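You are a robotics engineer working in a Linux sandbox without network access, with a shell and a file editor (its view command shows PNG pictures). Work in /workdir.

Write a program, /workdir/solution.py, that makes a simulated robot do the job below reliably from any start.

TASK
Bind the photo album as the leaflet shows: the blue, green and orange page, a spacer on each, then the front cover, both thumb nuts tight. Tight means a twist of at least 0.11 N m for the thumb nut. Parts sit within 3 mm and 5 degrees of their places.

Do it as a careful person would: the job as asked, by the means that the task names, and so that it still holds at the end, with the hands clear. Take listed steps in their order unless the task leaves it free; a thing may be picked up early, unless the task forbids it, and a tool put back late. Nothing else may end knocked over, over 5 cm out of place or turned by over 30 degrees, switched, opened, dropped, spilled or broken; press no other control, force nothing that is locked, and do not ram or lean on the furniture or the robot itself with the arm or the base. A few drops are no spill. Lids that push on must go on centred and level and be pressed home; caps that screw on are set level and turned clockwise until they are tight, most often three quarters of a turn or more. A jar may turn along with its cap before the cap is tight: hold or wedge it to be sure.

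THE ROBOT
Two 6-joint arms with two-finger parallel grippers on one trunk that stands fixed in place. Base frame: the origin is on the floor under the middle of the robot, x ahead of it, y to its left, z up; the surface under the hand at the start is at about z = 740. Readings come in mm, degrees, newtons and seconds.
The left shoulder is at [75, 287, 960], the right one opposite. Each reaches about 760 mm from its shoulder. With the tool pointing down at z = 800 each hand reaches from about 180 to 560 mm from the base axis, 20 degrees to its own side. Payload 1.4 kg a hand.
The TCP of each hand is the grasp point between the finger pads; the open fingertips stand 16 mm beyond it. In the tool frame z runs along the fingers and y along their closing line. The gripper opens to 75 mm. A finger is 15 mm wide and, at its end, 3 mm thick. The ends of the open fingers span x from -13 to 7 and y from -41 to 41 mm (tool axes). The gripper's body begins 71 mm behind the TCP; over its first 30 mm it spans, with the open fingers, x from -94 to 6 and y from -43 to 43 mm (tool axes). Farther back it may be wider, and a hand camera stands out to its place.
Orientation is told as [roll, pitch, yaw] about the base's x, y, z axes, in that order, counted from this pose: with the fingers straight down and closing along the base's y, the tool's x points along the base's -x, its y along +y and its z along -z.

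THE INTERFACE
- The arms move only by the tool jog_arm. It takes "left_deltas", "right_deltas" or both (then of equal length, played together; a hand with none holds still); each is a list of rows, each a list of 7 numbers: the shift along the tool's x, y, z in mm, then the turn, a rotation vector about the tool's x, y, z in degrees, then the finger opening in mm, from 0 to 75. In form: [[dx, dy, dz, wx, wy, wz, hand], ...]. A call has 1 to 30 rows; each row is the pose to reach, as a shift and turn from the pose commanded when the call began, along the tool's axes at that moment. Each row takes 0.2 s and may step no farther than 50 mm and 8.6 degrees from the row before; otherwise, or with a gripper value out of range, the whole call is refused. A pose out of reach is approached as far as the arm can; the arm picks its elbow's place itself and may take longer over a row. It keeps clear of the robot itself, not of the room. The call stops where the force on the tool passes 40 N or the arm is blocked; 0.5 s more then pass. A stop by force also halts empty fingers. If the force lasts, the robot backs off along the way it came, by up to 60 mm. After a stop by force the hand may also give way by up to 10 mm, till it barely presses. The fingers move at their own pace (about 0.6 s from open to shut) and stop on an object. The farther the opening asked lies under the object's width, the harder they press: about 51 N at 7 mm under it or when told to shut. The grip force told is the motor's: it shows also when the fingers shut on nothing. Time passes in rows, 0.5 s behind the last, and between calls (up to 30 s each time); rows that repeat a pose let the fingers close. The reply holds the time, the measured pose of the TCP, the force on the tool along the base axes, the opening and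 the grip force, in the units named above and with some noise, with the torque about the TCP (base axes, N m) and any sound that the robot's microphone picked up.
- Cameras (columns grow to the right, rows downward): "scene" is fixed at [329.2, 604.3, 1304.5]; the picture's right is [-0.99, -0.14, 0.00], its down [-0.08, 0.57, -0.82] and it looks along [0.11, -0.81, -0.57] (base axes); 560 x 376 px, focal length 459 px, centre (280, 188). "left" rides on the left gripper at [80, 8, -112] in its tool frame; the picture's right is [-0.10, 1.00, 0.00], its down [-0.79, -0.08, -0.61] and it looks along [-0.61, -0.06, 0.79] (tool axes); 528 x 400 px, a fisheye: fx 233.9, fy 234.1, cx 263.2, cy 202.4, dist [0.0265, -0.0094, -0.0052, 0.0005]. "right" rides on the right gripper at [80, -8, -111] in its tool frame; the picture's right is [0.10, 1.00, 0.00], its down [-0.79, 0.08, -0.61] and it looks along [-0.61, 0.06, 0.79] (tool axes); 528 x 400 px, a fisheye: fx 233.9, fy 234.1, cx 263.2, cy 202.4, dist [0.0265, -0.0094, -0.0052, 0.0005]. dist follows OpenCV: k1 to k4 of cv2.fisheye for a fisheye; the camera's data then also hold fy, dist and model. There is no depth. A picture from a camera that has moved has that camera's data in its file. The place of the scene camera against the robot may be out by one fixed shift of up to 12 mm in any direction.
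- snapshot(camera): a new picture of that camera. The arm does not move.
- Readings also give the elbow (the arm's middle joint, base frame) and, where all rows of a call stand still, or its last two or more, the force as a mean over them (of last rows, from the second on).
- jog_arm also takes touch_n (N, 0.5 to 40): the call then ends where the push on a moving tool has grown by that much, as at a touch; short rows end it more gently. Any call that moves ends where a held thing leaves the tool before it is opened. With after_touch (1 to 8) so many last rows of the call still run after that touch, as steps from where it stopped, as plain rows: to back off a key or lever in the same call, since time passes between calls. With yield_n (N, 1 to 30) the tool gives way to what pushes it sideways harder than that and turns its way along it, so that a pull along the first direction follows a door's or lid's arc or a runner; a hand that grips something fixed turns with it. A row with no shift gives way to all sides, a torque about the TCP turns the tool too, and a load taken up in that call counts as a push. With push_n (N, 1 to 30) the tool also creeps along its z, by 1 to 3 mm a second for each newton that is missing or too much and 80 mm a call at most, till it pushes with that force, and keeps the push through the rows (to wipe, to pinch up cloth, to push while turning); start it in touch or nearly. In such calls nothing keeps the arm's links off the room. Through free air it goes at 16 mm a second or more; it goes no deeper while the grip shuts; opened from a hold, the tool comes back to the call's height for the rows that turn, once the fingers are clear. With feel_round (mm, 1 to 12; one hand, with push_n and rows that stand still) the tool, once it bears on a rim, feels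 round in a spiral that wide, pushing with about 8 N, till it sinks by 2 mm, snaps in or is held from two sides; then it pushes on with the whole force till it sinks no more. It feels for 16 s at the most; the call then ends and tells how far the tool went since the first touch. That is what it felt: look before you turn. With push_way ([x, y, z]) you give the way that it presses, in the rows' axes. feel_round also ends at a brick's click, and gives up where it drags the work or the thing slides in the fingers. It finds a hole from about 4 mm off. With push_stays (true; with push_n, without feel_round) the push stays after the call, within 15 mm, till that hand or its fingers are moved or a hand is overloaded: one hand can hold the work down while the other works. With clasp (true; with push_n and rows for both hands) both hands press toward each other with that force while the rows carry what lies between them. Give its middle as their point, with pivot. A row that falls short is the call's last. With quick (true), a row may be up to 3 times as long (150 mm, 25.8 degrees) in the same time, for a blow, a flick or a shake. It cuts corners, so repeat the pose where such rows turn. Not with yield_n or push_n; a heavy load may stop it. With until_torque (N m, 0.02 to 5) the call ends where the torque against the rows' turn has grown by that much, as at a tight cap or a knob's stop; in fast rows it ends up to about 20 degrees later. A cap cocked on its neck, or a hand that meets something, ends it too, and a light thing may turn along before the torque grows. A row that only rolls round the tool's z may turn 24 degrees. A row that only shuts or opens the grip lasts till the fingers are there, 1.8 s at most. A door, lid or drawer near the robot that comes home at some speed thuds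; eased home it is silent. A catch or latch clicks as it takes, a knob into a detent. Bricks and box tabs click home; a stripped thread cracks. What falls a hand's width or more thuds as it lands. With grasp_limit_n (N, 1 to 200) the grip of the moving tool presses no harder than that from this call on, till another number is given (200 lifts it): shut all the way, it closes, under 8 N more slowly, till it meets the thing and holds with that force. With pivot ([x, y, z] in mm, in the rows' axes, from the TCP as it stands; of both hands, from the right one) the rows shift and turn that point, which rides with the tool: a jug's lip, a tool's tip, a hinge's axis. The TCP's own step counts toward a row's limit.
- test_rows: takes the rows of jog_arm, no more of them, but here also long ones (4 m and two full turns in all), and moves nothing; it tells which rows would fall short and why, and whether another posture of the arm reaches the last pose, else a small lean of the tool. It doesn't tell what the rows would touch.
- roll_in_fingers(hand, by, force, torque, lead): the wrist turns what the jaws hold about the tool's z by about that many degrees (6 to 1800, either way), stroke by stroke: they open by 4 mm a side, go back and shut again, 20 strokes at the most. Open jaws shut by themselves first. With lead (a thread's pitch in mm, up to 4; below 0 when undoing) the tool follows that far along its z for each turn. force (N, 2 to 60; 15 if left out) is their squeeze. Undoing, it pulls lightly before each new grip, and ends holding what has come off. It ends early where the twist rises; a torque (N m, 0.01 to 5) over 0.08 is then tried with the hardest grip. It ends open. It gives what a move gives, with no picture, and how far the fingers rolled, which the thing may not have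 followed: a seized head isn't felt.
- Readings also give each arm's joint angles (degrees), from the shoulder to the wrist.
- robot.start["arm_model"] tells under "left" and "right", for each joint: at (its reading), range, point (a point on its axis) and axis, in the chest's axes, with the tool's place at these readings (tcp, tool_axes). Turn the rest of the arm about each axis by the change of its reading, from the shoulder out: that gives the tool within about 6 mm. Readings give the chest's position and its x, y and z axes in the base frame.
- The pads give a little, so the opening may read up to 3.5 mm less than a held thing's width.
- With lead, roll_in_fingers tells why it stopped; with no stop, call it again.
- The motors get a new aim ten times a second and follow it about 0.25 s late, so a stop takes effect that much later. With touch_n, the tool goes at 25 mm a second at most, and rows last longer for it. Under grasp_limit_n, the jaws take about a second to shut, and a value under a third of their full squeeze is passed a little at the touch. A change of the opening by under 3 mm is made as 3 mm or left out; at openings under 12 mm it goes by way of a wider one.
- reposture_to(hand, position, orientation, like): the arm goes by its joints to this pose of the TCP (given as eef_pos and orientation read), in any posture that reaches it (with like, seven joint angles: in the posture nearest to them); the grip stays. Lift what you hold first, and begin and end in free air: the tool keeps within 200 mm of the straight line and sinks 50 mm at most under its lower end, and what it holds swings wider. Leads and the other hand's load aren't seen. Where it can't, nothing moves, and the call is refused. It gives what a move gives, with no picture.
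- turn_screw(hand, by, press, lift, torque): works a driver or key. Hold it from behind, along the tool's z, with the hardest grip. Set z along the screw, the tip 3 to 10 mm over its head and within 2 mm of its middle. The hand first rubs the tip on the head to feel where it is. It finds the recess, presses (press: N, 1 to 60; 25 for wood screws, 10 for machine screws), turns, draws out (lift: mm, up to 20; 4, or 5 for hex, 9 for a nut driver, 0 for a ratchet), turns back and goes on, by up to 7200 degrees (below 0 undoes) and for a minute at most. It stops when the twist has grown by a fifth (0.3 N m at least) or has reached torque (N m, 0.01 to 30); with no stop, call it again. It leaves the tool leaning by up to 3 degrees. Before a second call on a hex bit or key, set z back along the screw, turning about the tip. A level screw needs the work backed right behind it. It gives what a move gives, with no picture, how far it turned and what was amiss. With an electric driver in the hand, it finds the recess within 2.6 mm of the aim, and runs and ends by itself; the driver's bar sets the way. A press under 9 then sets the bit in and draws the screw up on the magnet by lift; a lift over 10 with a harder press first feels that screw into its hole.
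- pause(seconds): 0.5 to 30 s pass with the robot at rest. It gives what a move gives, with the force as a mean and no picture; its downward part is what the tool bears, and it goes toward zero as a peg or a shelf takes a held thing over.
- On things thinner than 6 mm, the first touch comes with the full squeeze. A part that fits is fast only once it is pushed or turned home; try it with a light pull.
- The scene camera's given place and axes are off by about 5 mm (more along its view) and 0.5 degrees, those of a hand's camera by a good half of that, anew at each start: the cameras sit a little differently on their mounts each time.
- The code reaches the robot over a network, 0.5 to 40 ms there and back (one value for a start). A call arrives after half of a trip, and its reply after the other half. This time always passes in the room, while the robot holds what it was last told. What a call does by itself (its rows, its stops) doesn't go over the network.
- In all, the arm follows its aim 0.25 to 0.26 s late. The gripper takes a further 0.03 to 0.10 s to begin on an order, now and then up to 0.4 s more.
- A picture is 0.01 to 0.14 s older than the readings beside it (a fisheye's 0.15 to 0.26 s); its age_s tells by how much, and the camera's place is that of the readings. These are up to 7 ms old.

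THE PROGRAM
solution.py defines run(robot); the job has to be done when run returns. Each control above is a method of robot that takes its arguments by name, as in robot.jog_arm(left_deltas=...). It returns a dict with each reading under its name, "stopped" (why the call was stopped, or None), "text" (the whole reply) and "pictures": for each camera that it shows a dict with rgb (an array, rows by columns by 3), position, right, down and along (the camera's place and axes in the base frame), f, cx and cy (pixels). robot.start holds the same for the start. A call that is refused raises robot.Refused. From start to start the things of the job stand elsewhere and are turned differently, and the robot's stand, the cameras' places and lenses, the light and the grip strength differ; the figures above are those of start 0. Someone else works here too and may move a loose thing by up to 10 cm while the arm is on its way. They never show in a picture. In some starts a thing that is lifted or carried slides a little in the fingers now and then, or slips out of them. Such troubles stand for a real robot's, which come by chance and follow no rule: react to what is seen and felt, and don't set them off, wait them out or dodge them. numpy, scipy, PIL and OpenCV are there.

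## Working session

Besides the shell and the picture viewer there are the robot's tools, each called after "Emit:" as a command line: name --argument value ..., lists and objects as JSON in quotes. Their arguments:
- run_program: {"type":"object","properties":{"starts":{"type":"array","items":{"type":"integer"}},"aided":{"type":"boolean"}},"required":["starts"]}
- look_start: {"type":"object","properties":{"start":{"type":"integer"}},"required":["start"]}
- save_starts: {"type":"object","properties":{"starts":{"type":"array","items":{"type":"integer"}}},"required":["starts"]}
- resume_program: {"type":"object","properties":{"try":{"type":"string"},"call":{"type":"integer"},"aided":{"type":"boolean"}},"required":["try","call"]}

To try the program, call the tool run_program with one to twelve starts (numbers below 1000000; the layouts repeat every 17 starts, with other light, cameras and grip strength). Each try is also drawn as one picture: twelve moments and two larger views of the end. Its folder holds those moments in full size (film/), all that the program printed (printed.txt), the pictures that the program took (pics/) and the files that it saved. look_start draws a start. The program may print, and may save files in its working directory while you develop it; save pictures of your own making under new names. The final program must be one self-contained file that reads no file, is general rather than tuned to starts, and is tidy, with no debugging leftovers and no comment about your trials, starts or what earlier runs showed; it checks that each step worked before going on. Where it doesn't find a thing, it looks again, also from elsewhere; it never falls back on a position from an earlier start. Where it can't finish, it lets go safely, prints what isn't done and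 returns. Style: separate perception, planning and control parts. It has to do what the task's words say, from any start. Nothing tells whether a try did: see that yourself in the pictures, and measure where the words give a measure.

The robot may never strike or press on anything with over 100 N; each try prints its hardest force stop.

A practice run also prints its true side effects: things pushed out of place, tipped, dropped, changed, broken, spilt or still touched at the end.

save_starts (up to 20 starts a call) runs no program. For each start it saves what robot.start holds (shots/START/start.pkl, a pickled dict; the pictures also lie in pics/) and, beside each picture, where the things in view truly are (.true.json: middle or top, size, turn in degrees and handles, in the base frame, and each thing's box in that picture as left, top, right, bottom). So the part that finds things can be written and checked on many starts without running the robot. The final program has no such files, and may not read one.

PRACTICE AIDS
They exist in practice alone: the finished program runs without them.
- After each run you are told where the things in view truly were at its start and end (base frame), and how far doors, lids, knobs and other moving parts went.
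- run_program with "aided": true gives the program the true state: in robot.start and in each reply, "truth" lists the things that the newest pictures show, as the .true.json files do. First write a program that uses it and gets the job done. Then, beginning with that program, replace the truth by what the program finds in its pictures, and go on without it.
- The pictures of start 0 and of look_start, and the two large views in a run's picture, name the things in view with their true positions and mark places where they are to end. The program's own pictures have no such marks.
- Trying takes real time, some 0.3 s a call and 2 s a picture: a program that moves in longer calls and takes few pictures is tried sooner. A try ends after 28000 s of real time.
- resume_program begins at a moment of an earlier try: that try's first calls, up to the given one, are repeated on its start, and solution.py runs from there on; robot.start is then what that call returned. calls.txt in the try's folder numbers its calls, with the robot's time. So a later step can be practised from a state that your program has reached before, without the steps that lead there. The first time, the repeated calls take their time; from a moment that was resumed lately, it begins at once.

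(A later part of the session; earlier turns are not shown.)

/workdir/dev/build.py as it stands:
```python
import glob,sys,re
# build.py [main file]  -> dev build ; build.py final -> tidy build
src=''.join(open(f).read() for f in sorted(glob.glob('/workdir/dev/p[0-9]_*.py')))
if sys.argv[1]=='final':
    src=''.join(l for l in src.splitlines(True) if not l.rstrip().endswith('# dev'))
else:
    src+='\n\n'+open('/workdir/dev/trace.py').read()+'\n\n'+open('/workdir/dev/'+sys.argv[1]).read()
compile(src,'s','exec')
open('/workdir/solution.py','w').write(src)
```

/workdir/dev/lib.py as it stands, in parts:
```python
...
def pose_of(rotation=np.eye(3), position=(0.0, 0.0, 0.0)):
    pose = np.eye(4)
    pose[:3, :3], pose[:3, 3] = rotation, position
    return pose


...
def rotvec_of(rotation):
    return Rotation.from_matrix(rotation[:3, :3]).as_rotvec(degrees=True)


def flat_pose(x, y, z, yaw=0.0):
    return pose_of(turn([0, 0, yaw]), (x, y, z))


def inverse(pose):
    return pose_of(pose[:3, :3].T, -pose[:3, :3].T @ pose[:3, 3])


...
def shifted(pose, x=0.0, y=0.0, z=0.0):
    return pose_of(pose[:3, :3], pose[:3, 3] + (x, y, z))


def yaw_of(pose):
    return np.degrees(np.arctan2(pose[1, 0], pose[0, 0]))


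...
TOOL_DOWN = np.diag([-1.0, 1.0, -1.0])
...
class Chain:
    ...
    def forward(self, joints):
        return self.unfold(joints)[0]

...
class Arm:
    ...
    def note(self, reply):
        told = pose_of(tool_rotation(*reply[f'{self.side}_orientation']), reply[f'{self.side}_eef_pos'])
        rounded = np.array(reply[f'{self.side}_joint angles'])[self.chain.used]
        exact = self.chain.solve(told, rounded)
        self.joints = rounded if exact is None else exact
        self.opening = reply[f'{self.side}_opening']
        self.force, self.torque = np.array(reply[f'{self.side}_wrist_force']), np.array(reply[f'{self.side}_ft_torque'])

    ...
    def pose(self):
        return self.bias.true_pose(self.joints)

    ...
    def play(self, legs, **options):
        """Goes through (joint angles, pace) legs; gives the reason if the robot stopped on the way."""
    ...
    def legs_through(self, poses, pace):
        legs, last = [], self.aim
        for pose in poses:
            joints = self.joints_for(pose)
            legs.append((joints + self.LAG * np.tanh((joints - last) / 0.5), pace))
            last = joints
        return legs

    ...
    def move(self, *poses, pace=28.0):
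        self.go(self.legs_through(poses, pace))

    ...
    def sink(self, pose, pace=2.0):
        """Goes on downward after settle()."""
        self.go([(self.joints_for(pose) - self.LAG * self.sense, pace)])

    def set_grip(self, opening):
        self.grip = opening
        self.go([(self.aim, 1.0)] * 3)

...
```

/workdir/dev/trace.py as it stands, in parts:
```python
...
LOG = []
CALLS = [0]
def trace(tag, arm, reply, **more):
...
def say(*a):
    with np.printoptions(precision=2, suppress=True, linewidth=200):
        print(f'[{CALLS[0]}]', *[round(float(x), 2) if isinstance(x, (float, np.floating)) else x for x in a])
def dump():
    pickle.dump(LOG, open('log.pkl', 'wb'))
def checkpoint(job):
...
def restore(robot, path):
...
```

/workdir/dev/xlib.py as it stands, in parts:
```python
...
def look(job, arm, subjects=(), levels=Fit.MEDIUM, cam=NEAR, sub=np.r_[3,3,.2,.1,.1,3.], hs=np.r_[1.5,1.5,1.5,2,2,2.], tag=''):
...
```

View /workdir/m.png

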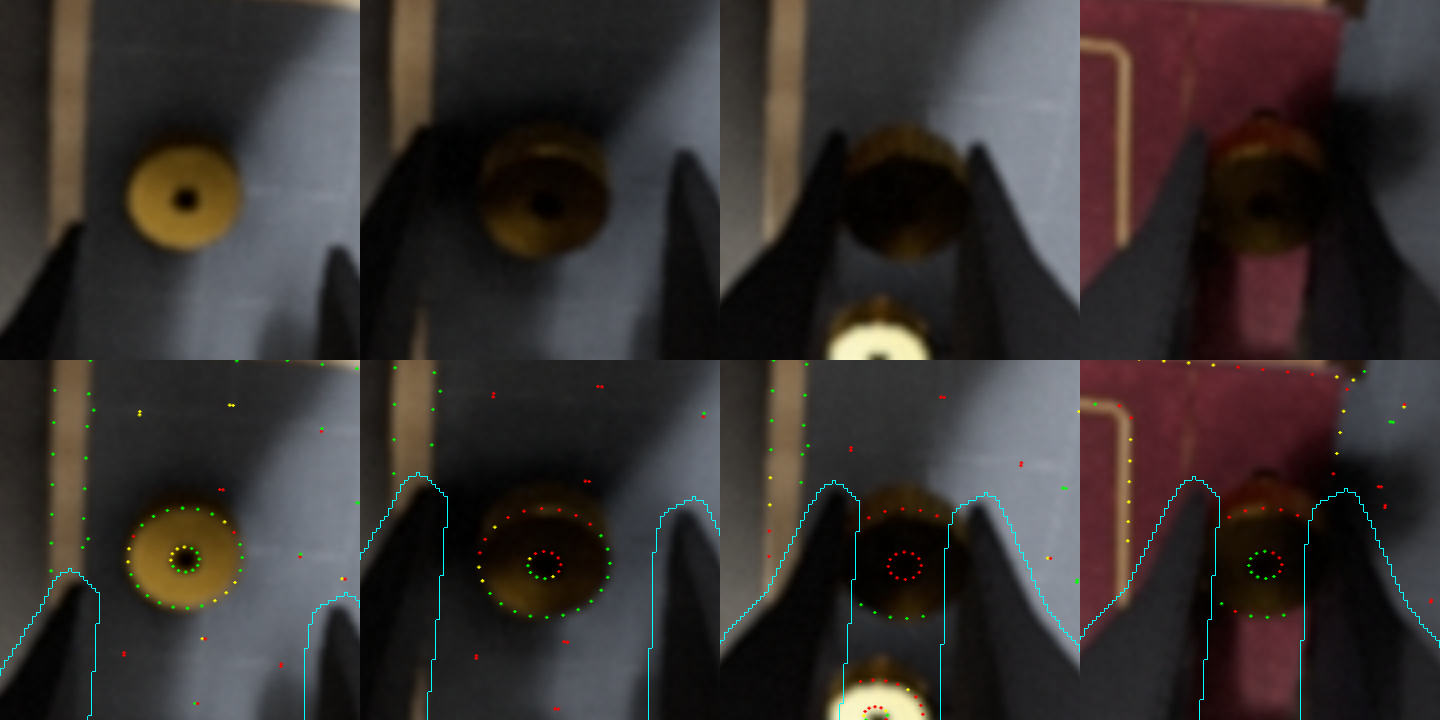

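```bash
cd /workdir/dev; cat xlib.py > x4.py; cat >> x4.py <<'PYEOF'
def nuts(tag,arm):
    r=[e for e in LOG if 'reply' in e][-1]['reply']
    t=[(t['centre'],t['yaw'],t['tilt'],t['foot_top_z']) for t in r.get('truth',[]) if 'nut' in t['name'] and t['centre'][2]>770]
    extra=[l for l in r['text'].split('\n') if not l.startswith(('left','right','chest','t:','truth'))]
    say(tag,arm.pose[:3,3],yaw_of(arm.pose@pose_of(TOOL_DOWN)),'op',arm.opening,'F',arm.force,'T',arm.torque,t,extra)
def run(robot):
    job=restore(robot,'/workdir/runs/009_start2/state214.pkl'); arm=job.arms[1]
    top=job.poses['back']@flat_pose(-33,64,52); tool=lambda p:p@inverse(job.in_hand)
    try:
        for z in(0,-2,-4,-7):
            arm.sink(tool(shifted(top,z=z)),1.0); nuts(f'z{z}',arm)
        look(job,arm)
        for a in range(-15,-91,-15):
            arm.move(*[tool(top@flat_pose(0,0,-7,b)) for b in(a+10,a+5,a)]); nuts(f'turn{a}',arm)
        look(job,arm)
        z=(arm.pose@job.in_hand)[2,3]-top[2,3]
        arm.move(tool(top@flat_pose(0,0,z+1,-90))); nuts('eased',arm)
        arm.set_grip(32); nuts('open',arm)
        arm.move(*[tool(top@flat_pose(0,0,z,b)) for b in range(-80,1,10)]); nuts('back',arm)
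        job.held=None
        look(job,arm); checkpoint(job)
    except Trouble as t: say('TROUBLE',t)
    finally: dump()
PYEOF
python build.py x4.py
```

```text
(no output)
```

Emit:
resume_program --try "009_start2" --call 214 --aided true

```text
start 2: the program ran to its end; ended at 385 s after 9 calls; force stops 0; side effects: album nut is still touched; picture: runs/010_start2/film.png
truly, at the start (base frame, mm): album page middle [462.0, -20.0, 762.0], turned -90.0 degrees; album spacer middle [314.0, -155.0, 753.0], turned -90.0 degrees; album page middle [462.0, 185.0, 762.0], turned -90.0 degrees; album spacer middle [314.0, -205.0, 753.0], turned -90.0 degrees; album page middle [312.0, 185.0, 762.0], turned -90.0 degrees; album spacer middle [314.0, -255.0, 753.0], turned -90.0 degrees; front cover middle [462.0, -210.0, 763.0], turned -90.0 degrees; thumb nut middle [279.0, -315.0, 755.0], turned -90.0 degrees; thumb nut middle [339.0, -315.0, 755.0], turned -90.0 degrees; back cover middle [314.0, -20.0, 775.0], turned -90.0 degrees; photo album project board middle [384.0, -30.0, 748.0], turned -90.0 degrees; photo album leaflet middle [669.0, -125.0, 873.0], turned -90.0 degrees; yellow rainbow t-shirt middle [494.0, -549.0, 773.0], its own corners (two of the hem, then the upper outer ends) [[428.0, -552.0, 741.0], [484.0, -554.0, 741.0], [522.0, -647.0, 741.0], [436.0, -471.0, 746.0]], the middle of its top edge [577.0, -555.0, 742.0], 20% lying open
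truly, at the end (base frame, mm): album page middle [315.0, -20.0, 759.0], turned -91.0 degrees; album spacer middle [315.0, 44.0, 760.0], turned -90.0 degrees; album page middle [314.0, -20.0, 770.0], turned -91.0 degrees; album spacer middle [315.0, 44.0, 772.0], turned -90.0 degrees; album page middle [314.0, -20.0, 782.0], turned -91.0 degrees; album spacer middle [315.0, 44.0, 784.0], turned -90.0 degrees; front cover middle [314.0, -20.0, 796.0], turned -91.0 degrees; thumb nut middle [282.0, 45.0, 804.0], turned -150.0 degrees; thumb nut middle [339.0, -315.0, 755.0], turned -90.0 degrees; back cover middle [314.0, -20.0, 775.0], turned -91.0 degrees; photo album project board middle [384.0, -30.0, 748.0], turned -90.0 degrees; photo album leaflet middle [669.0, -125.0, 873.0], turned -90.0 degrees
[215] z0 [279.44  37.7  818.73] 2.75 op 18.8 F [-0.9  0.   0.1] T [-0.05  0.   -0.01] [([282.0, 43.0, 807.0], -90.0, 0, [801.0, 813.0])] []
[216] z-2 [279.63  37.8  817.94] 2.75 op 18.8 F [0.2 0.7 1.1] T [-0.04  0.   -0.04] [([282.0, 43.0, 807.0], -90.0, 0, [801.0, 813.0])] []
[217] z-4 [279.62  38.   817.65] 2.75 op 18.8 F [0.3 1.1 1.1] T [-0.02 -0.03  0.02] [([282.0, 43.0, 806.0], -90.0, 0, [800.0, 813.0])] []
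[218] z-7 [279.29  38.38 814.64] 2.75 op 18.6 F [-1.8 -0.9  2. ] T [-0.01 -0.02 -0.02] [([282.0, 44.0, 803.0], -90.0, 0, [797.0, 809.0])] []
[219] look  surprise [-0.48 -0.11 -0.16  0.14 -0.08  0.05] room [852.     0.64] held [-0.09  0.01 -0.09 -0.02  0.03  0.  ] [22.    0.19] F [-1.8 -0.9  2. ]
[220] turn-15 [278.75  38.56 814.68] -11.5 op 18.6 F [-0.1  1.   0.2] T [-0.17  0.13  0.02] [([281.0, 44.0, 803.0], -105.0, 0, [797.0, 810.0])] []
[221] turn-30 [278.87  38.9  814.53] -27.09 op 18.6 F [0.2 0.9 0.7] T [-0.11  0.14  0.06] [([281.0, 44.0, 803.0], -120.0, 0, [797.0, 809.0])] []
[222] turn-45 [278.93  39.03 814.41] -41.59 op 18.6 F [ 0.4 -0.4  1.3] T [ 0.09 -0.13  0.04] [([282.0, 44.0, 803.0], -135.0, 0, [797.0, 809.0])] []
[223] turn-60 [279.75  39.17 814.76] -56.49 op 18.6 F [ 0.2  1.9 -0.1] T [ 0.07 -0.11  0.07] [([282.0, 45.0, 804.0], -150.0, 0, [798.0, 810.0])] []
[223] TROUBLE the right arm does not reach [278.  38. 811.]
```

```bash
cd /workdir/dev; python - <<'PYEOF'
s=open('x4.py').read()
s=s[:s.index('def run(robot):')]
open('xlib2.py','w').write(s)
PYEOF
cat xlib2.py > x5.py; cat >> x5.py <<'PYEOF'
def run(robot):
    job=restore(robot,'/workdir/runs/009_start2/state214.pkl'); arm=job.arms[1]
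    top=job.poses['back']@flat_pose(-33,64,52); tool=lambda p:p@inverse(job.in_hand)
    try:
        for z in(-4,-7,-10,-13):
            arm.sink(tool(shifted(top,z=z)),1.0); nuts(f'z{z}',arm)
        look(job,arm)
        arm.move(*[tool(top@flat_pose(0,0,-12,b)) for b in range(-5,-51,-5)]); nuts(f'turn',arm)
        z=(arm.pose@job.in_hand)[2,3]-top[2,3]
        arm.move(tool(top@flat_pose(0,0,z,-50))); nuts('eased',arm)
        job.held=None
        for k in range(6):
            arm.set_grip(30); nuts('open',arm)
            arm.move(*[tool(top@flat_pose(0,0,z,b)) for b in range(-40,71,10)]); nuts('back',arm)
            if k==0: look(job,arm); checkpoint(job)
            arm.set_grip(0); nuts('shut',arm)
            for a in(30,-10,-50):
                arm.move(*[tool(top@flat_pose(0,0,z-3,b)) for b in range(a+35,a-1,-5)]); nuts(f'turn{a}',arm)
            z=(arm.pose@job.in_hand)[2,3]-top[2,3]
            if abs(arm.torque[2])>0.25: break
    except Trouble as t: say('TROUBLE',t)
    finally: dump()
PYEOF
python build.py x5.py
```

```text
(no output)
```

Emit:
resume_program --try "009_start2" --call 214 --aided true

```text
start 2: the program ran to its end; ended at 493 s after 44 calls; force stops 0; side effects: album nut is still touched; picture: runs/011_start2/film.png
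truly, at the start (base frame, mm): album page middle [462.0, -20.0, 762.0], turned -90.0 degrees; album spacer middle [314.0, -155.0, 753.0], turned -90.0 degrees; album page middle [462.0, 185.0, 762.0], turned -90.0 degrees; album spacer middle [314.0, -205.0, 753.0], turned -90.0 degrees; album page middle [312.0, 185.0, 762.0], turned -90.0 degrees; album spacer middle [314.0, -255.0, 753.0], turned -90.0 degrees; front cover middle [462.0, -210.0, 763.0], turned -90.0 degrees; thumb nut middle [279.0, -315.0, 755.0], turned -90.0 degrees; thumb nut middle [339.0, -315.0, 755.0], turned -90.0 degrees; back cover middle [314.0, -20.0, 775.0], turned -90.0 degrees; photo album project board middle [384.0, -30.0, 748.0], turned -90.0 degrees; photo album leaflet middle [669.0, -125.0, 873.0], turned -90.0 degrees; yellow rainbow t-shirt middle [494.0, -549.0, 773.0], its own corners (two of the hem, then the upper outer ends) [[428.0, -552.0, 741.0], [484.0, -554.0, 741.0], [522.0, -647.0, 741.0], [436.0, -471.0, 746.0]], the middle of its top edge [577.0, -555.0, 742.0], 20% lying open
truly, at the end (base frame, mm): album page middle [314.0, -20.0, 759.0], turned -91.0 degrees; album spacer middle [315.0, 44.0, 760.0], turned -91.0 degrees; album page middle [314.0, -20.0, 770.0], turned -92.0 degrees; album spacer middle [315.0, 44.0, 772.0], turned -91.0 degrees; album page middle [314.0, -20.0, 782.0], turned -91.0 degrees; album spacer middle [315.0, 44.0, 784.0], turned -91.0 degrees; front cover middle [314.0, -20.0, 795.0], turned -91.0 degrees; thumb nut middle [282.0, 44.0, 802.0], turned -148.0 degrees; thumb nut middle [339.0, -315.0, 755.0], turned -90.0 degrees; back cover middle [314.0, -20.0, 775.0], turned -91.0 degrees; photo album project board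 middle [384.0, -30.0, 748.0], turned -90.0 degrees; photo album leaflet middle [669.0, -125.0, 873.0], turned -90.0 degrees
0.02 0.02] [([281.0, 44.0, 803.0], -145.0, 0, [797.0, 809.0])] []
[242] back [279.8   38.4  813.34] 72.98 op 29.6 F [ 0.7  0.2 -0.3] T [-0.02  0.01 -0.01] [([281.0, 44.0, 803.0], -145.0, 0, [797.0, 809.0])] []
[243] shut [278.57  38.84 813.92] 72.78 op 18.4 F [-0.3 -0.2 -0.4] T [-0.02 -0.09  0.01] [([282.0, 44.0, 803.0], -145.0, 0, [797.0, 809.0])] []
[244] turn30 [279.54  38.58 812.79] 33.29 op 18.2 F [1.  1.  1.9] T [-0.08 -0.01  0.01] [([282.0, 44.0, 803.0], 178.0, 0, [796.0, 809.0])] []
[245] turn-10 [281.01  38.97 812.39] -6.7 op 17.7 F [0.7 2.1 1.8] T [ 0.02 -0.05 -0.01] [([282.0, 44.0, 802.0], 146.0, 0, [796.0, 808.0])] []
[246] turn-50 [279.76  38.87 812.35] -46.51 op 17.5 F [ 0.  -0.8  1.4] T [ 0.04 -0.1   0.01] [([281.0, 44.0, 802.0], 107.0, 0, [796.0, 808.0])] []
[247] open [279.55  37.43 810.67] -47.11 op 29.4 F [0.  0.1 0.4] T [-0.02  0.02  0.01] [([281.0, 44.0, 802.0], 105.0, 0, [796.0, 808.0])] []
[248] back [280.53  39.76 814.47] 72.78 op 29.4 F [0.7 1.2 1.1] T [ 0.01 -0.01  0.  ] [([281.0, 44.0, 802.0], 105.0, 0, [796.0, 808.0])] []
[249] shut [279.04  39.56 813.94] 72.99 op 18.2 F [0.3 0.7 0.5] T [-0.02 -0.06  0.03] [([282.0, 43.0, 802.0], 103.0, 0, [796.0, 808.0])] []
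[250] turn30 [279.05  38.45 812.97] 33.29 op 18.2 F [-1.9 -2.1  0.1] T [-0.02 -0.04  0.06] [([282.0, 43.0, 802.0], 62.0, 0, [796.0, 808.0])] []
[251] turn-10 [280.27  38.03 812.64] -7.01 op 17.7 F [-1.2 -1.3  0.8] T [-0.06  0.01  0.04] [([281.0, 43.0, 802.0], 16.0, 0, [796.0, 808.0])] []
[252] turn-50 [279.49  38.33 812.36] -46.9 op 17.7 F [-0.9 -1.4  0.8] T [-0.05  0.03  0.02] [([281.0, 44.0, 802.0], -25.0, 0, [796.0, 808.0])] []
[253] open [279.79  38.35 812.76] -47.01 op 29.6 F [-0.7  0.7 -0.7] T [ 0.   -0.01 -0.01] [([281.0, 44.0, 802.0], -26.0, 0, [796.0, 808.0])] []
[254] back [280.71  36.93 813.24] 72.78 op 29.6 F [-1.  -1.8 -0.4] T [ 0.   -0.03 -0.01] [([281.0, 44.0, 802.0], -26.0, 0, [796.0, 808.0])] []
[255] shut [278.41  38.31 813.53] 73.08 op 18.6 F [-0.3  0.4 -0.7] T [-0.02 -0.06  0.01] [([282.0, 43.0, 802.0], -27.0, 0, [796.0, 808.0])] []
[256] turn30 [279.05  38.44 812.86] 33.29 op 18.6 F [0.4 0.  0. ] T [-0.01  0.    0.05] [([282.0, 44.0, 802.0], -67.0, 0, [796.0, 808.0])] []
[257] turn-10 [278.97  39.45 812.4 ] -6.8 op 18.6 F [0.4 1.3 0.2] T [-0.23  0.12  0.04] [([281.0, 44.0, 802.0], -107.0, 0, [796.0, 808.0])] []
[258] turn-50 [279.18  40.02 812.18] -47.0 op 18.6 F [0.1 1.2 0.5] T [-0.1   0.07  0.06] [([282.0, 44.0, 802.0], -148.0, 0, [796.0, 808.0])] []
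```

```bash
cd /workdir; cat $(ls -d runs/* | tail -1)/printed.txt | cut -c1-200
```

```text
[215] z-4 [279.69  38.51 817.85] 2.75 op 18.8 F [-0.9  0.4  1.6] T [-0.01  0.    0.  ] [([282.0, 44.0, 807.0], -90.0, 0, [800.0, 813.0])] []
[216] z-7 [279.6   38.29 814.72] 2.76 op 18.6 F [0.1 0.1 2.7] T [ 0.03 -0.02  0.01] [([282.0, 44.0, 803.0], -90.0, 0, [797.0, 809.0])] []
[217] z-10 [279.6   38.29 814.52] 2.76 op 18.6 F [0.1 0.8 4.4] T [-0.02 -0.01  0.02] [([282.0, 44.0, 803.0], -91.0, 0, [797.0, 809.0])] []
[218] z-13 [279.6   38.29 814.41] 2.76 op 18.6 F [0.4 0.8 6.5] T [-0.1  -0.05 -0.01] [([282.0, 44.0, 803.0], -91.0, 0, [797.0, 809.0])] []
[219] look  surprise [-0.77 -0.12 -0.01  0.11 -0.13  0.01] room [846.     0.64] held [-0.07  0.03 -0.07 -0.03  0.04  0.  ] [22.   0.2] F [0.4 0.8 6.5]
[220] turn [278.6   38.93 814.29] -46.52 op 18.6 F [-1.   0.   4.1] T [-0.05 -0.1   0.03] [([282.0, 44.0, 803.0], -140.0, 0, [797.0, 809.0])] []
[221] eased [278.45  38.22 814.77] -46.62 op 18.6 F [ 0.3 -0.3 -1.8] T [0.15 0.04 0.  ] [([282.0, 44.0, 804.0], -140.0, 0, [798.0, 810.0])] []
[222] open [278.97  39.66 816.68] -46.82 op 29.6 F [-0.3  0.4 -0.2] T [ 0.05 -0.02  0.02] [([282.0, 44.0, 803.0], -140.0, 0, [797.0, 809.0])] []
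[223] back [280.57  38.6  815.74] 72.85 op 29.6 F [0.9 0.7 0.2] T [ 0.02  0.   -0.01] [([282.0, 44.0, 803.0], -140.0, 0, [797.0, 809.0])] []
[224] look  surprise [ 1.22  0.61 -0.8   0.24  0.32 -0.27] room [488.     0.63] F [0.9 0.7 0.2]
[224] checkpoint
[225] shut [279.16  39.46 815.  ] 72.79 op 17.7 F [1.1 0.3 0.2] T [ 0.01 -0.07 -0.02] [([281.0, 44.0, 804.0], -135.0, 0, [798.0, 810.0])] []
[226] turn30 [279.71  39.19 814.15] 33.39 op 17.5 F [-0.7  0.1  0.9] T [ 0.02 -0.01 -0.03] [([281.0, 44.0, 803.0], -173.0, 0, [797.0, 809.0])] []
[227] turn-10 [279.22  38.67 813.39] -7.0 op 17.5 F [ 0.6 -0.4 -0.6] T [-0.04  0.08  0.03] [([281.0, 44.0, 803.0], 147.0, 0, [797.0, 809.0])] []
[228] turn-50 [279.04  39.12 813.35] -46.9 op 17.5 F [-1.2  0.2  0.3] T [ 0.04 -0.02  0.05] [([281.0, 44.0, 803.0], 107.0, 0, [797.0, 809.0])] []
[229] open [279.46  38.94 813.35] -47.0 op 29.4 F [ 0.1  0.1 -0.9] T [ 0.02 -0.02  0.05] [([281.0, 44.0, 803.0], 106.0, 0, [797.0, 809.0])] []
[230] back [280.62  38.35 814.42] 72.88 op 29.4 F [-1.4 -1.1 -0.6] T [-0.02 -0.01  0.  ] [([281.0, 44.0, 803.0], 106.0, 0, [797.0, 809.0])] []
[231] shut [278.63  39.54 814.23] 73.08 op 18.4 F [ 0.9  0.1 -0.5] T [0.02 0.04 0.  ] [([281.0, 44.0, 803.0], 104.0, 0, [797.0, 809.0])] []
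[232] turn30 [279.93  38.99 813.34] 33.19 op 18.2 F [0.5 0.3 1.8] T [ 0.01 -0.02  0.05] [([281.0, 44.0, 803.0], 64.0, 0, [797.0, 809.0])] []
[233] turn-10 [279.6   39.   812.98] -6.7 op 18.2 F [ 1.8 -0.3  1.4] T [ 0.03 -0.05  0.01] [([281.0, 44.0, 803.0], 23.0, 0, [797.0, 809.0])] []
[234] turn-50 [279.44  39.14 812.84] -46.7 op 17.7 F [ 0.4 -0.3  1.3] T [ 0.08 -0.15  0.03] [([281.0, 44.0, 803.0], -25.0, 0, [797.0, 809.0])] []
[235] open [278.99  38.3  812.36] -46.9 op 29.6 F [0.3 0.1 0.2] T [ 0.   -0.01  0.01] [([281.0, 44.0, 803.0], -25.0, 0, [797.0, 809.0])] []
[236] back [280.12  38.22 813.84] 73.08 op 29.6 F [-0.1  0.5 -0.4] T [-0.02  0.01  0.01] [([281.0, 44.0, 803.0], -25.0, 0, [797.0, 809.0])] []
[237] shut [278.5   38.52 813.91] 72.88 op 18.6 F [ 0.4 -0.8  0.2] T [ 0.   -0.04 -0.03] [([281.0, 44.0, 803.0], -25.0, 0, [797.0, 809.0])] []
[238] turn30 [279.27  38.15 813.54] 33.39 op 18.6 F [ 0.5  0.5 -0.9] T [-0.05 -0.03  0.03] [([281.0, 44.0, 803.0], -64.0, 0, [797.0, 809.0])] []
[239] turn-10 [279.19  39.07 812.7 ] -7.0 op 18.6 F [-0.7 -0.5  0. ] T [-0.04 -0.02  0.05] [([281.0, 44.0, 803.0], -105.0, 0, [797.0, 809.0])] []
[240] turn-50 [278.69  39.8  812.24] -46.4 op 18.6 F [-0.5 -0.2  2.3] T [-0.01 -0.08  0.02] [([281.0, 44.0, 803.0], -144.0, 0, [797.0, 809.0])] []
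[241] open [278.78  40.   812.24] -46.89 op 29.6 F [-1.2  0.3 -0.3] T [0.04 0.02 0.02] [([281.0, 44.0, 803.0], -145.0, 0, [797.0, 809.0])] []
[242] back [279.8   38.4  813.34] 72.98 op 29.6 F [ 0.7  0.2 -0.3] T [-0.02  0.01 -0.01] [([281.0, 44.0, 803.0], -145.0, 0, [797.0, 809.0])] []
[243] shut [278.57  38.84 813.92] 72.78 op 18.4 F [-0.3 -0.2 -0.4] T [-0.02 -0.09  0.01] [([282.0, 44.0, 803.0], -145.0, 0, [797.0, 809.0])] []
[244] turn30 [279.54  38.58 812.79] 33.29 op 18.2 F [1.  1.  1.9] T [-0.08 -0.01  0.01] [([282.0, 44.0, 803.0], 178.0, 0, [796.0, 809.0])] []
[245] turn-10 [281.01  38.97 812.39] -6.7 op 17.7 F [0.7 2.1 1.8] T [ 0.02 -0.05 -0.01] [([282.0, 44.0, 802.0], 146.0, 0, [796.0, 808.0])] []
[246] turn-50 [279.76  38.87 812.35] -46.51 op 17.5 F [ 0.  -0.8  1.4] T [ 0.04 -0.1   0.01] [([281.0, 44.0, 802.0], 107.0, 0, [796.0, 808.0])] []
[247] open [279.55  37.43 810.67] -47.11 op 29.4 F [0.  0.1 0.4] T [-0.02  0.02  0.01] [([281.0, 44.0, 802.0], 105.0, 0, [796.0, 808.0])] []
[248] back [280.53  39.76 814.47] 72.78 op 29.4 F [0.7 1.2 1.1] T [ 0.01 -0.01  0.  ] [([281.0, 44.0, 802.0], 105.0, 0, [796.0, 808.0])] []
[249] shut [279.04  39.56 813.94] 72.99 op 18.2 F [0.3 0.7 0.5] T [-0.02 -0.06  0.03] [([282.0, 43.0, 802.0], 103.0, 0, [796.0, 808.0])] []
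[250] turn30 [279.05  38.45 812.97] 33.29 op 18.2 F [-1.9 -2.1  0.1] T [-0.02 -0.04  0.06] [([282.0, 43.0, 802.0], 62.0, 0, [796.0, 808.0])] []
[251] turn-10 [280.27  38.03 812.64] -7.01 op 17.7 F [-1.2 -1.3  0.8] T [-0.06  0.01  0.04] [([281.0, 43.0, 802.0], 16.0, 0, [796.0, 808.0])] []
[252] turn-50 [279.49  38.33 812.36] -46.9 op 17.7 F [-0.9 -1.4  0.8] T [-0.05  0.03  0.02] [([281.0, 44.0, 802.0], -25.0, 0, [796.0, 808.0])] []
[253] open [279.79  38.35 812.76] -47.01 op 29.6 F [-0.7  0.7 -0.7] T [ 0.   -0.01 -0.01] [([281.0, 44.0, 802.0], -26.0, 0, [796.0, 808.0])] []
[254] back [280.71  36.93 813.24] 72.78 op 29.6 F [-1.  -1.8 -0.4] T [ 0.   -0.03 -0.01] [([281.0, 44.0, 802.0], -26.0, 0, [796.0, 808.0])] []
[255] shut [278.41  38.31 813.53] 73.08 op 18.6 F [-0.3  0.4 -0.7] T [-0.02 -0.06  0.01] [([282.0, 43.0, 802.0], -27.0, 0, [796.0, 808.0])] []
[256] turn30 [279.05  38.44 812.86] 33.29 op 18.6 F [0.4 0.  0. ] T [-0.01  0.    0.05] [([282.0, 44.0, 802.0], -67.0, 0, [796.0, 808.0])] []
[257] turn-10 [278.97  39.45 812.4 ] -6.8 op 18.6 F [0.4 1.3 0.2] T [-0.23  0.12  0.04] [([281.0, 44.0, 802.0], -107.0, 0, [796.0, 808.0])] []
[258] turn-50 [279.18  40.02 812.18] -47.0 op 18.6 F [0.1 1.2 0.5] T [-0.1   0.07  0.06] [([282.0, 44.0, 802.0], -148.0, 0, [796.0, 808.0])] []
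```

```bash
cd /workdir/dev; cat xlib2.py > x6.py; cat >> x6.py <<'PYEOF'
def run(robot):
    job=restore(robot,'/workdir/runs/011_start2/state224.pkl'); arm=job.arms[1]
    top=job.poses['back']@flat_pose(-33,64,52); tool=lambda p:p@inverse(job.in_hand)
    try:
        z=-3.6; total=50
        arm.move(*[tool(top@flat_pose(0,0,z,b)) for b in range(80,131,10)])
        for k in range(14):
            arm.set_grip(0)
            stop=arm.play(arm.legs_through([tool(top@flat_pose(0,0,z-1,b)) for b in range(125,-51,-7)],28),until_torque=0.12); nuts(f'turned {total}',arm)
            if stop: break
            total+=180; z-=0.4
            arm.set_grip(30)
            arm.move(*[tool(top@flat_pose(0,0,z,b)) for b in range(-40,131,10)])
        checkpoint(job)
        print([e for e in LOG if 'reply' in e][-1]['reply']['text'][:1200])
        r=robot.pause(seconds=2); CALLS[0]+=1; say(r['right_ft_torque'],r['right_wrist_force'])
        for k in range(30):
            r=robot.jog_arm(right_deltas=[[0,0,0,0,0,3,0]]*4); CALLS[0]+=1; arm.note(r); LOG.append(dict(tag='x',reply=r)); nuts(f'step {k} {r["stopped"]}',arm)
            if abs(arm.torque[2])>1.2: break
    except Trouble as t: say('TROUBLE',t)
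    finally: dump()
PYEOF
python build.py x6.py
```

```text
(no output)
```

Emit:
resume_program --try "011_start2" --call 224 --aided true

```text
start 2: the program ran to its end; ended at 755 s after 101 calls; force stops 0; side effects: album cover is still touched; album nut is still touched; picture: runs/012_start2/film.png
truly, at the start (base frame, mm): album page middle [462.0, -20.0, 762.0], turned -90.0 degrees; album spacer middle [314.0, -155.0, 753.0], turned -90.0 degrees; album page middle [462.0, 185.0, 762.0], turned -90.0 degrees; album spacer middle [314.0, -205.0, 753.0], turned -90.0 degrees; album page middle [312.0, 185.0, 762.0], turned -90.0 degrees; album spacer middle [314.0, -255.0, 753.0], turned -90.0 degrees; front cover middle [462.0, -210.0, 763.0], turned -90.0 degrees; thumb nut middle [279.0, -315.0, 755.0], turned -90.0 degrees; thumb nut middle [339.0, -315.0, 755.0], turned -90.0 degrees; back cover middle [314.0, -20.0, 775.0], turned -90.0 degrees; photo album project board middle [384.0, -30.0, 748.0], turned -90.0 degrees; photo album leaflet middle [669.0, -125.0, 873.0], turned -90.0 degrees; yellow rainbow t-shirt middle [494.0, -549.0, 773.0], its own corners (two of the hem, then the upper outer ends) [[428.0, -552.0, 741.0], [484.0, -554.0, 741.0], [522.0, -647.0, 741.0], [436.0, -471.0, 746.0]], the middle of its top edge [577.0, -555.0, 742.0], 20% lying open
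truly, at the end (base frame, mm): album page middle [317.0, -22.0, 766.0], turned -90.0 degrees; album spacer middle [317.0, 43.0, 769.0], turned -90.0 degrees; album page middle [317.0, -22.0, 778.0], turned -91.0 degrees; album spacer middle [318.0, 42.0, 780.0], turned -90.0 degrees; album page middle [319.0, -22.0, 789.0], turned -91.0 degrees; album spacer middle [320.0, 42.0, 792.0], turned -90.0 degrees; front cover middle [321.0, -23.0, 803.0], turned -90.0 degrees; thumb nut middle [288.0, 42.0, 810.0], turned -137.0 degrees; thumb nut middle [339.0, -315.0, 755.0], turned -90.0 degrees; back cover middle [318.0, -21.0, 782.0], turned -90.0 degrees; photo album project board middle [384.0, -30.0, 748.0], turned -90.0 degrees; photo album leaflet middle [669.0, -125.0, 873.0], turned -90.0 degrees
] [([282.0, 44.0, 799.0], -130.0, 0, [793.0, 805.0])] []
[310] step 14 None [279.65  40.35 809.7 ] -62.4 op 17.7 F [-1.   1.6  0.6] T [-0.06 -0.06  0.2 ] [([282.0, 44.0, 799.0], -130.0, 0, [793.0, 805.0])] []
[311] step 15 None [280.78  40.07 809.79] -62.89 op 17.7 F [-0.7  2.8 -0.3] T [-0.11 -0.11  0.32] [([282.0, 44.0, 799.0], -130.0, 0, [793.0, 805.0])] []
[312] step 16 None [280.52  39.4  810.04] -63.37 op 17.7 F [-2.2  1.7 -0.6] T [-0.04 -0.05  0.15] [([282.0, 44.0, 799.0], -131.0, 0, [793.0, 805.0])] []
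[313] step 17 None [281.25  39.12 810.08] -63.66 op 17.7 F [-2.1  0.7 -0.4] T [-0.06 -0.09  0.11] [([282.0, 44.0, 799.0], -131.0, 0, [793.0, 805.0])] []
[314] step 18 None [281.67  38.88 810.74] -64.24 op 17.7 F [-2.4  1.7 -0.1] T [-0.05 -0.06  0.18] [([283.0, 44.0, 800.0], -131.0, 1, [794.0, 806.0])] []
[315] step 19 None [282.2   38.58 811.2 ] -64.53 op 17.7 F [-2.5  1.5  0.7] T [-0.03 -0.06  0.18] [([283.0, 44.0, 801.0], -131.0, 1, [794.0, 807.0])] []
[316] step 20 None [283.12  38.36 811.8 ] -65.01 op 17.9 F [-3.   3.8  0.2] T [-0.01 -0.08  0.21] [([283.0, 44.0, 801.0], -132.0, 2, [795.0, 808.0])] []
[317] step 21 None [284.53  38.48 813.47] -65.59 op 17.9 F [-1.9  4.9  0. ] T [-0.1   0.01  0.26] [([284.0, 44.0, 803.0], -132.0, 2, [796.0, 809.0])] []
[318] step 22 None [284.27  37.74 813.32] -65.78 op 17.9 F [-3.1  4.5  0. ] T [-0.07  0.02  0.16] [([284.0, 44.0, 803.0], -132.0, 3, [796.0, 810.0])] []
[319] step 23 None [284.98  37.64 814.29] -65.96 op 17.9 F [-4.3  4.1 -0.6] T [-0.02  0.    0.14] [([285.0, 44.0, 804.0], -133.0, 3, [797.0, 811.0])] []
[320] step 24 None [286.11  37.21 814.94] -67.33 op 17.7 F [-5.1  5.2  0.2] T [0.02 0.05 0.09] [([285.0, 44.0, 805.0], -134.0, 4, [798.0, 812.0])] []
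[321] step 25 None [286.63  36.91 815.43] -67.92 op 17.7 F [-4.4  4.8  0.9] T [-0.02  0.03  0.07] [([285.0, 43.0, 806.0], -135.0, 4, [799.0, 812.0])] []
[322] step 26 None [287.35  36.59 816.4 ] -68.5 op 17.7 F [-4.1  6.   0.1] T [-0.06  0.    0.02] [([286.0, 43.0, 806.0], -136.0, 5, [799.0, 814.0])] []
[323] step 27 None [287.89  35.98 817.05] -68.99 op 17.7 F [-4.9  4.6  0.1] T [-0.01  0.01  0.01] [([287.0, 43.0, 807.0], -136.0, 5, [800.0, 815.0])] []
[324] step 28 None [288.7   35.78 818.02] -69.48 op 17.7 F [-4.   4.8  1.1] T [-0.07  0.08  0.05] [([287.0, 43.0, 808.0], -137.0, 6, [801.0, 816.0])] []
[325] step 29 None [289.83  35.38 819.81] -70.06 op 17.7 F [-6.   5.6  0.1] T [-0.07 -0.01  0.07] [([288.0, 42.0, 810.0], -137.0, 6, [803.0, 818.0])] []
```

```bash
cd /workdir; cat $(ls -d runs/* | tail -1)/printed.txt | cut -c1-200 | head -48
```

```text
[228] turned 50 [276.92  40.72 815.07] -46.9 op 18.8 F [0.4 2.3 0. ] T [0.   0.04 0.06] [([281.0, 44.0, 803.0], 41.0, 0, [797.0, 809.0])] []
[234] turned 230 [278.74  40.61 813.45] -46.8 op 18.8 F [0.2 1.5 0.4] T [-0.02  0.    0.02] [([282.0, 44.0, 803.0], -138.0, 0, [797.0, 809.0])] []
[240] turned 410 [278.21  40.99 813.83] -46.49 op 18.6 F [1.2 2.6 0.4] T [-0.05 -0.08  0.07] [([282.0, 44.0, 802.0], 43.0, 0, [796.0, 808.0])] []
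[246] turned 590 [278.98  40.12 813.05] -46.8 op 18.6 F [-0.4  1.4  0.4] T [ 0.   -0.01 -0.02] [([282.0, 44.0, 802.0], -137.0, 0, [796.0, 808.0])] []
[252] turned 770 [278.82  41.01 813.37] -47.0 op 18.6 F [-0.3  0.8  0.4] T [-0.09  0.1   0.02] [([282.0, 44.0, 801.0], 45.0, 0, [795.0, 807.0])] []
[258] turned 950 [278.4   41.19 812.87] -46.8 op 18.6 F [0.4 1.7 0.1] T [-0.11  0.03  0.03] [([282.0, 44.0, 801.0], -133.0, 0, [795.0, 807.0])] []
[264] turned 1130 [279.36  40.44 812.55] -46.7 op 18.4 F [-0.6  0.9 -0.7] T [-0.01  0.03  0.01] [([282.0, 44.0, 801.0], 51.0, 0, [795.0, 807.0])] []
[270] turned 1310 [279.23  39.23 811.45] -46.91 op 17.7 F [-0.1 -1.3  0.6] T [ 0.    0.11 -0.03] [([281.0, 44.0, 800.0], -118.0, 0, [794.0, 806.0])] []
[276] turned 1490 [279.04  40.71 810.96] -46.9 op 17.7 F [ 0.   0.3 -0.6] T [-0.02 -0.13  0.05] [([282.0, 44.0, 800.0], 63.0, 0, [794.0, 806.0])] []
[282] turned 1670 [278.93  40.81 810.35] -46.7 op 17.7 F [-0.3  1.   0.4] T [-0.09 -0.05  0.03] [([282.0, 44.0, 800.0], -117.0, 0, [794.0, 806.0])] []
[288] turned 1850 [279.04  40.62 810.44] -46.7 op 17.7 F [ 0.9  0.4 -0.3] T [ 0.13 -0.07 -0.01] [([282.0, 44.0, 799.0], 63.0, 0, [793.0, 805.0])] []
[294] STOP stopped in row 17 (right hand): the torque grew by the amount asked; the commanded pose is now the measured one
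[294] turned 2030 [278.07  40.46 809.52] -24.31 op 17.7 F [-0.8 -1.3  1.2] T [-0.09  0.01 -0.04] [([282.0, 45.0, 799.0], -94.0, 0, [793.0, 805.0])] ['stopped in row 17 (right hand): the torque grew by
[294] checkpoint
t: 712.4
left_eef_pos: [287.4, 404.7, 964.3]
left_orientation: [-0.6, -0.4, 22.4]
left_wrist_force: [0.4, 0.2, -0.7]
left_ft_torque: [0.04, -0.02, -0.01]
left_opening: 75.0
left_grip_force: 0.0
left_joint angles: [-24.7, 4.6, 0.0, 103.3, 71.7, 89.4, -2.3]
left_elbow: [96.9, 317.1, 1223.1]
right_eef_pos: [281.3, 42.6, 811.4]
right_orientation: [-0.7, 0.7, -26.2]
right_wrist_force: [-0.8, -1.3, 1.2]
right_ft_torque: [-0.09, 0.01, -0.04]
right_opening: 17.7
right_grip_force: 56.4
right_joint angles: [50.9, 40.5, 0.0, 89.0, 51.4, 89.5, 77.1]
right_elbow: [181.0, -151.0, 1161.0]
right joints allow a turn about the tool's z of: [40.0, -200.0]
chest position: [-0.0, -0.1, 959.9]
chest axes: [[1.0, 0.0, 0.0], [0.0, 1.0, 0.0], [0.0, 0.0, 1.0]]
stopped in row 17 (right hand): the torque grew by the amount asked; the commanded pose is now the measured one
[295] [-0.05, 0.04, -0.02] [0.0, 0.5, 0.1]
[296] step 0 None [278.39  40.66 809.75] -25.81 op 17.7 F [ 0.3  0.5 -0.4] T [-0.05 -0.01  0.1 ] [([282.0, 45.0, 799.0], -95.0, 0, [793.0, 805.0])] []
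[297] step 1 None [278.42  40.73 809.81] -28.61 op 17.7 F [1.2 1.5 0.3] T [-0.04  0.14  0.08] [([282.0, 45.0, 799.0], -98.0, 0, [793.0, 805.0])] []
[298] step 2 None [278.16  40.78 809.81] -31.81 op 17.7 F [1.3 0.7 1.2] T [-0.16  0.11  0.11] [([282.0, 45.0, 799.0], -101.0, 0, [793.0, 805.0])] []
[299] step 3 None [278.19  40.86 809.76] -34.51 op 17.7 F [ 0.7  1.5 -0.1] T [-0.08  0.15  0.12] [([282.0, 45.0, 799.0], -104.0, 0, [793.0, 805.0])] []
[300] step 4 None [278.22  40.82 809.72] -37.51 op 17.7 F [ 0.8 -0.3  0.3] T [0.02 0.11 0.11] [([282.0, 45.0, 799.0], -107.0, 0, [793.0, 805.0])] []
[301] step 5 None [278.46  40.79 809.69] -40.41 op 17.7 F [-0.2 -0.3 -0.3] T [-0.04 -0.06  0.13] [([282.0, 45.0, 799.0], -109.0, 0, [793.0, 805.0])] []
[302] step 6 None [278.68  40.96 810.26] -43.31 op 17.7 F [2.4 3.2 0.5] T [-0.26  0.23  0.3 ] [([282.0, 45.0, 799.0], -112.0, 0, [793.0, 805.0])] []
[303] step 7 None [278.74  40.43 809.73] -46.21 op 17.7 F [ 1.1  0.  -0.2] T [-0.02  0.06  0.21] [([282.0, 45.0, 799.0], -115.0, 0, [793.0, 805.0])] []
[304] step 8 None [278.22  41.07 809.97] -49.01 op 17.7 F [-1.6  0.3  0.3] T [ 0.07 -0.12  0.2 ] [([282.0, 45.0, 799.0], -118.0, 0, [793.0, 805.0])] []
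[305] step 9 None [278.23  41.24 809.93] -51.91 op 17.7 F [ 0.2 -1.   1.3] T [ 0.04 -0.14  0.2 ] [([282.0, 45.0, 799.0], -120.0, 0, [793.0, 805.0])] []
[306] step 10 None [278.04  41.28 809.9 ] -54.91 op 17.7 F [-0.9  0.7  0.6] T [ 0.02 -0.11  0.24] [([282.0, 45.0, 799.0], -123.0, 0, [793.0, 805.0])] []
[307] step 11 None [278.38  40.96 809.92] -58.01 op 17.7 F [0.1 0.  0. ] T [0.02 0.05 0.18] [([282.0, 45.0, 799.0], -126.0, 0, [793.0, 805.0])] []
```

```bash
cd /workdir; for r in runs/00[4-9]* runs/01*; do echo $r; (cd $r; stat -c '%y %n' solution.py printed.txt $(ls state*.pkl 2>/dev/null) $(ls pics/*.png | sed -n '1p;4p;$p') | sort | cut -c12-19,36- | tr '\n' ';'); echo; done; nproc; ps aux | head -20
```

```text
runs/004_start19
00:00:00 pics/000_left.png;00:00:00 pics/005_right.png;00:00:00 pics/081_left.png;07:51:54 solution.py;07:51:54 printed.txt;
runs/004_start2
00:00:00 pics/000_left.png;00:00:00 pics/005_right.png;00:00:00 pics/082_left.png;07:51:57 solution.py;07:51:58 printed.txt;
runs/004_start36
00:00:00 pics/000_left.png;00:00:00 pics/005_right.png;00:00:00 pics/082_left.png;07:51:56 solution.py;07:51:56 printed.txt;
runs/004_start53
00:00:00 pics/000_left.png;00:00:00 pics/005_right.png;00:00:00 pics/082_left.png;07:51:56 solution.py;07:51:56 printed.txt;
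runs/005_start1
00:00:00 pics/000_left.png;00:00:00 pics/004_left.png;00:00:00 pics/236_left.png;08:00:53 solution.py;08:00:54 printed.txt;
runs/006_start1
00:00:00 pics/000_left.png;00:00:00 pics/004_left.png;00:00:00 pics/326_left.png;08:06:12 solution.py;08:06:12 printed.txt;
runs/007_start2
00:00:00 pics/000_left.png;00:00:00 pics/004_left.png;00:00:00 pics/118_left.png;08:30:25 solution.py;08:31:25 state22.pkl;08:32:43 state38.pkl;08:33:22 state48.pkl;08:34:42 state63.pkl;08:35:24 state73.pkl;08:36:48 state87.pkl;08:37:29 printed.txt;08:37:29 state97.pkl;
runs/008_start2
00:00:00 pics/047_right.png;00:00:00 pics/056_right.png;00:00:00 pics/079_right.png;08:39:52 solution.py;08:43:14 printed.txt;
runs/009_start2
00:00:00 pics/121_left.png;00:00:00 pics/130_right.png;00:00:00 pics/251_right.png;08:45:14 solution.py;08:51:23 state123.pkl;08:53:18 state146.pkl;08:54:57 state169.pkl;08:56:53 state200.pkl;08:58:05 printed.txt;08:58:05 state214.pkl;
runs/010_start2
00:00:00 pics/252_right.png;00:00:00 pics/258_right.png;09:00:14 solution.py;09:10:16 printed.txt;
runs/011_start2
00:00:00 pics/253_right.png;00:00:00 pics/264_right.png;09:19:08 solution.py;09:20:04 state224.pkl;09:26:43 printed.txt;
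runs/012_start2
00:00:00 pics/265_right.png;00:00:00 pics/265_right.png;09:33:08 solution.py;09:52:18 state294.pkl;09:55:05 printed.txt;
2
USER       PID %CPU %MEM    VSZ   RSS TTY      STAT START   TIME COMMAND
root         1  0.2  0.3  64784 12876 ?        S<Ll 07:40   0:18 /process_api --firecracker-init --addr 0.0.0.0:2024 --max-ws-buffer-size 32768 --block-local-connections --log-vsock-port 5002 --control-vsock-port 5001 --listen-vsock-port 2024 --tcp-readiness-only --auth-required
root         2  0.0  0.0      0     0 ?        S    07:40   0:00 [kthreadd]
root         3  0.0  0.0      0     0 ?        S    07:40   0:00 [pool_workqueue_release]
root         4  0.0  0.0      0     0 ?        I<   07:40   0:00 [kworker/R-rcu_gp]
root         5  0.0  0.0      0     0 ?        I<   07:40   0:00 [kworker/R-sync_wq]
root         6  0.0  0.0      0     0 ?        I<   07:40   0:00 [kworker/R-kvfree_rcu_reclaim]
root         7  0.0  0.0      0     0 ?        I<   07:40   0:00 [kworker/R-slub_flushwq]
root         8  0.0  0.0      0     0 ?        I<   07:40   0:00 [kworker/R-netns]
root        10  0.0  0.0      0     0 ?        I<   07:40   0:00 [kworker/0:0H-kblockd]
root        12  0.0  0.0      0     0 ?        I    07:40   0:00 [kworker/u8:0-ext4-rsv-conversion]
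root        13  0.0  0.0      0     0 ?        I<   07:40   0:00 [kworker/R-mm_percpu_wq]
root        14  0.0  0.0      0     0 ?        S    07:40   0:00 [ksoftirqd/0]
root        15  0.0  0.0      0     0 ?        I    07:40   0:00 [rcu_preempt]
root        16  0.0  0.0      0     0 ?        S    07:40   0:00 [rcu_exp_par_gp_kthread_worker/0]
root        17  0.0  0.0      0     0 ?        S    07:40   0:00 [rcu_exp_gp_kthread_worker]
root        18  0.0  0.0      0     0 ?        S    07:40   0:00 [migration/0]
root        19  0.0  0.0      0     0 ?        I<   07:40   0:00 [kworker/R-vmap_drain]
root        20  0.0  0.0      0     0 ?        I<   07:40   0:00 [kworker/R-vmap_drain_helpers]
root        21  0.0  0.0      0     0 ?        S    07:40   0:00 [cpuhp/0]
```

```bash
cd /workdir/dev; cat xlib2.py > x7.py; cat >> x7.py <<'PYEOF'
def stroke(arm,poses,grip,**options):
    command=arm.chain.forward(arm.aim); legs=arm.legs_through(poses,28); arm.grip=grip
    steps=[np.eye(4)]+[inverse(command)@arm.chain.forward(q) for q,_ in legs]
    rows=[[*map(float,np.r_[s[:3,3],rotvec_of(s)]),float(grip)] for s in steps]
    r=arm.robot.jog_arm(**{arm.side+'_deltas':rows},**options); arm.note(r); trace('jog',arm,r); arm.aim=arm.joints if r['stopped'] else legs[-1][0]
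    say('t',r['t'])
    return r['stopped']
def run(robot):
    job=restore(robot,'/workdir/runs/011_start2/state224.pkl'); arm=job.arms[1]
    top=job.poses['back']@flat_pose(-33,64,52); tool=lambda p:p@inverse(job.in_hand)
    try:
        z=-5.0; total=50
        stroke(arm,[tool(top@flat_pose(0,0,z,b)) for b in np.linspace(70,125,4)[1:]],30,quick=True)
        for k in range(15):
            stop=stroke(arm,[tool(top@flat_pose(0,0,z-1,b)) for b in np.linspace(125,-50,11)[1:]],0,until_torque=0.12,quick=True); nuts(f'turned {total}',arm)
            if stop: break
            total+=175
            stroke(arm,[tool(top@flat_pose(0,0,z,b)) for b in np.linspace(-50,125,9)[1:]],30,quick=True)
            if k<2: nuts('back',arm)
        now=yaw_of(inverse(top)@arm.pose@job.in_hand)
        stroke(arm,[tool(top@flat_pose(0,0,z,b)) for b in np.linspace(now,120,9)[1:]],30,quick=True); nuts('back',arm)
        checkpoint(job)
        for b in range(110,-50,-10):
            stroke(arm,[tool(top@flat_pose(0,0,z-1,c)) for c in(b+5,b,b,b)],0); nuts(f'step {b}',arm)
            if abs(arm.torque[2])>1.2: break
    except Trouble as t: say('TROUBLE',t)
    finally: dump()
PYEOF
python build.py x7.py
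```

```text
(no output)
```

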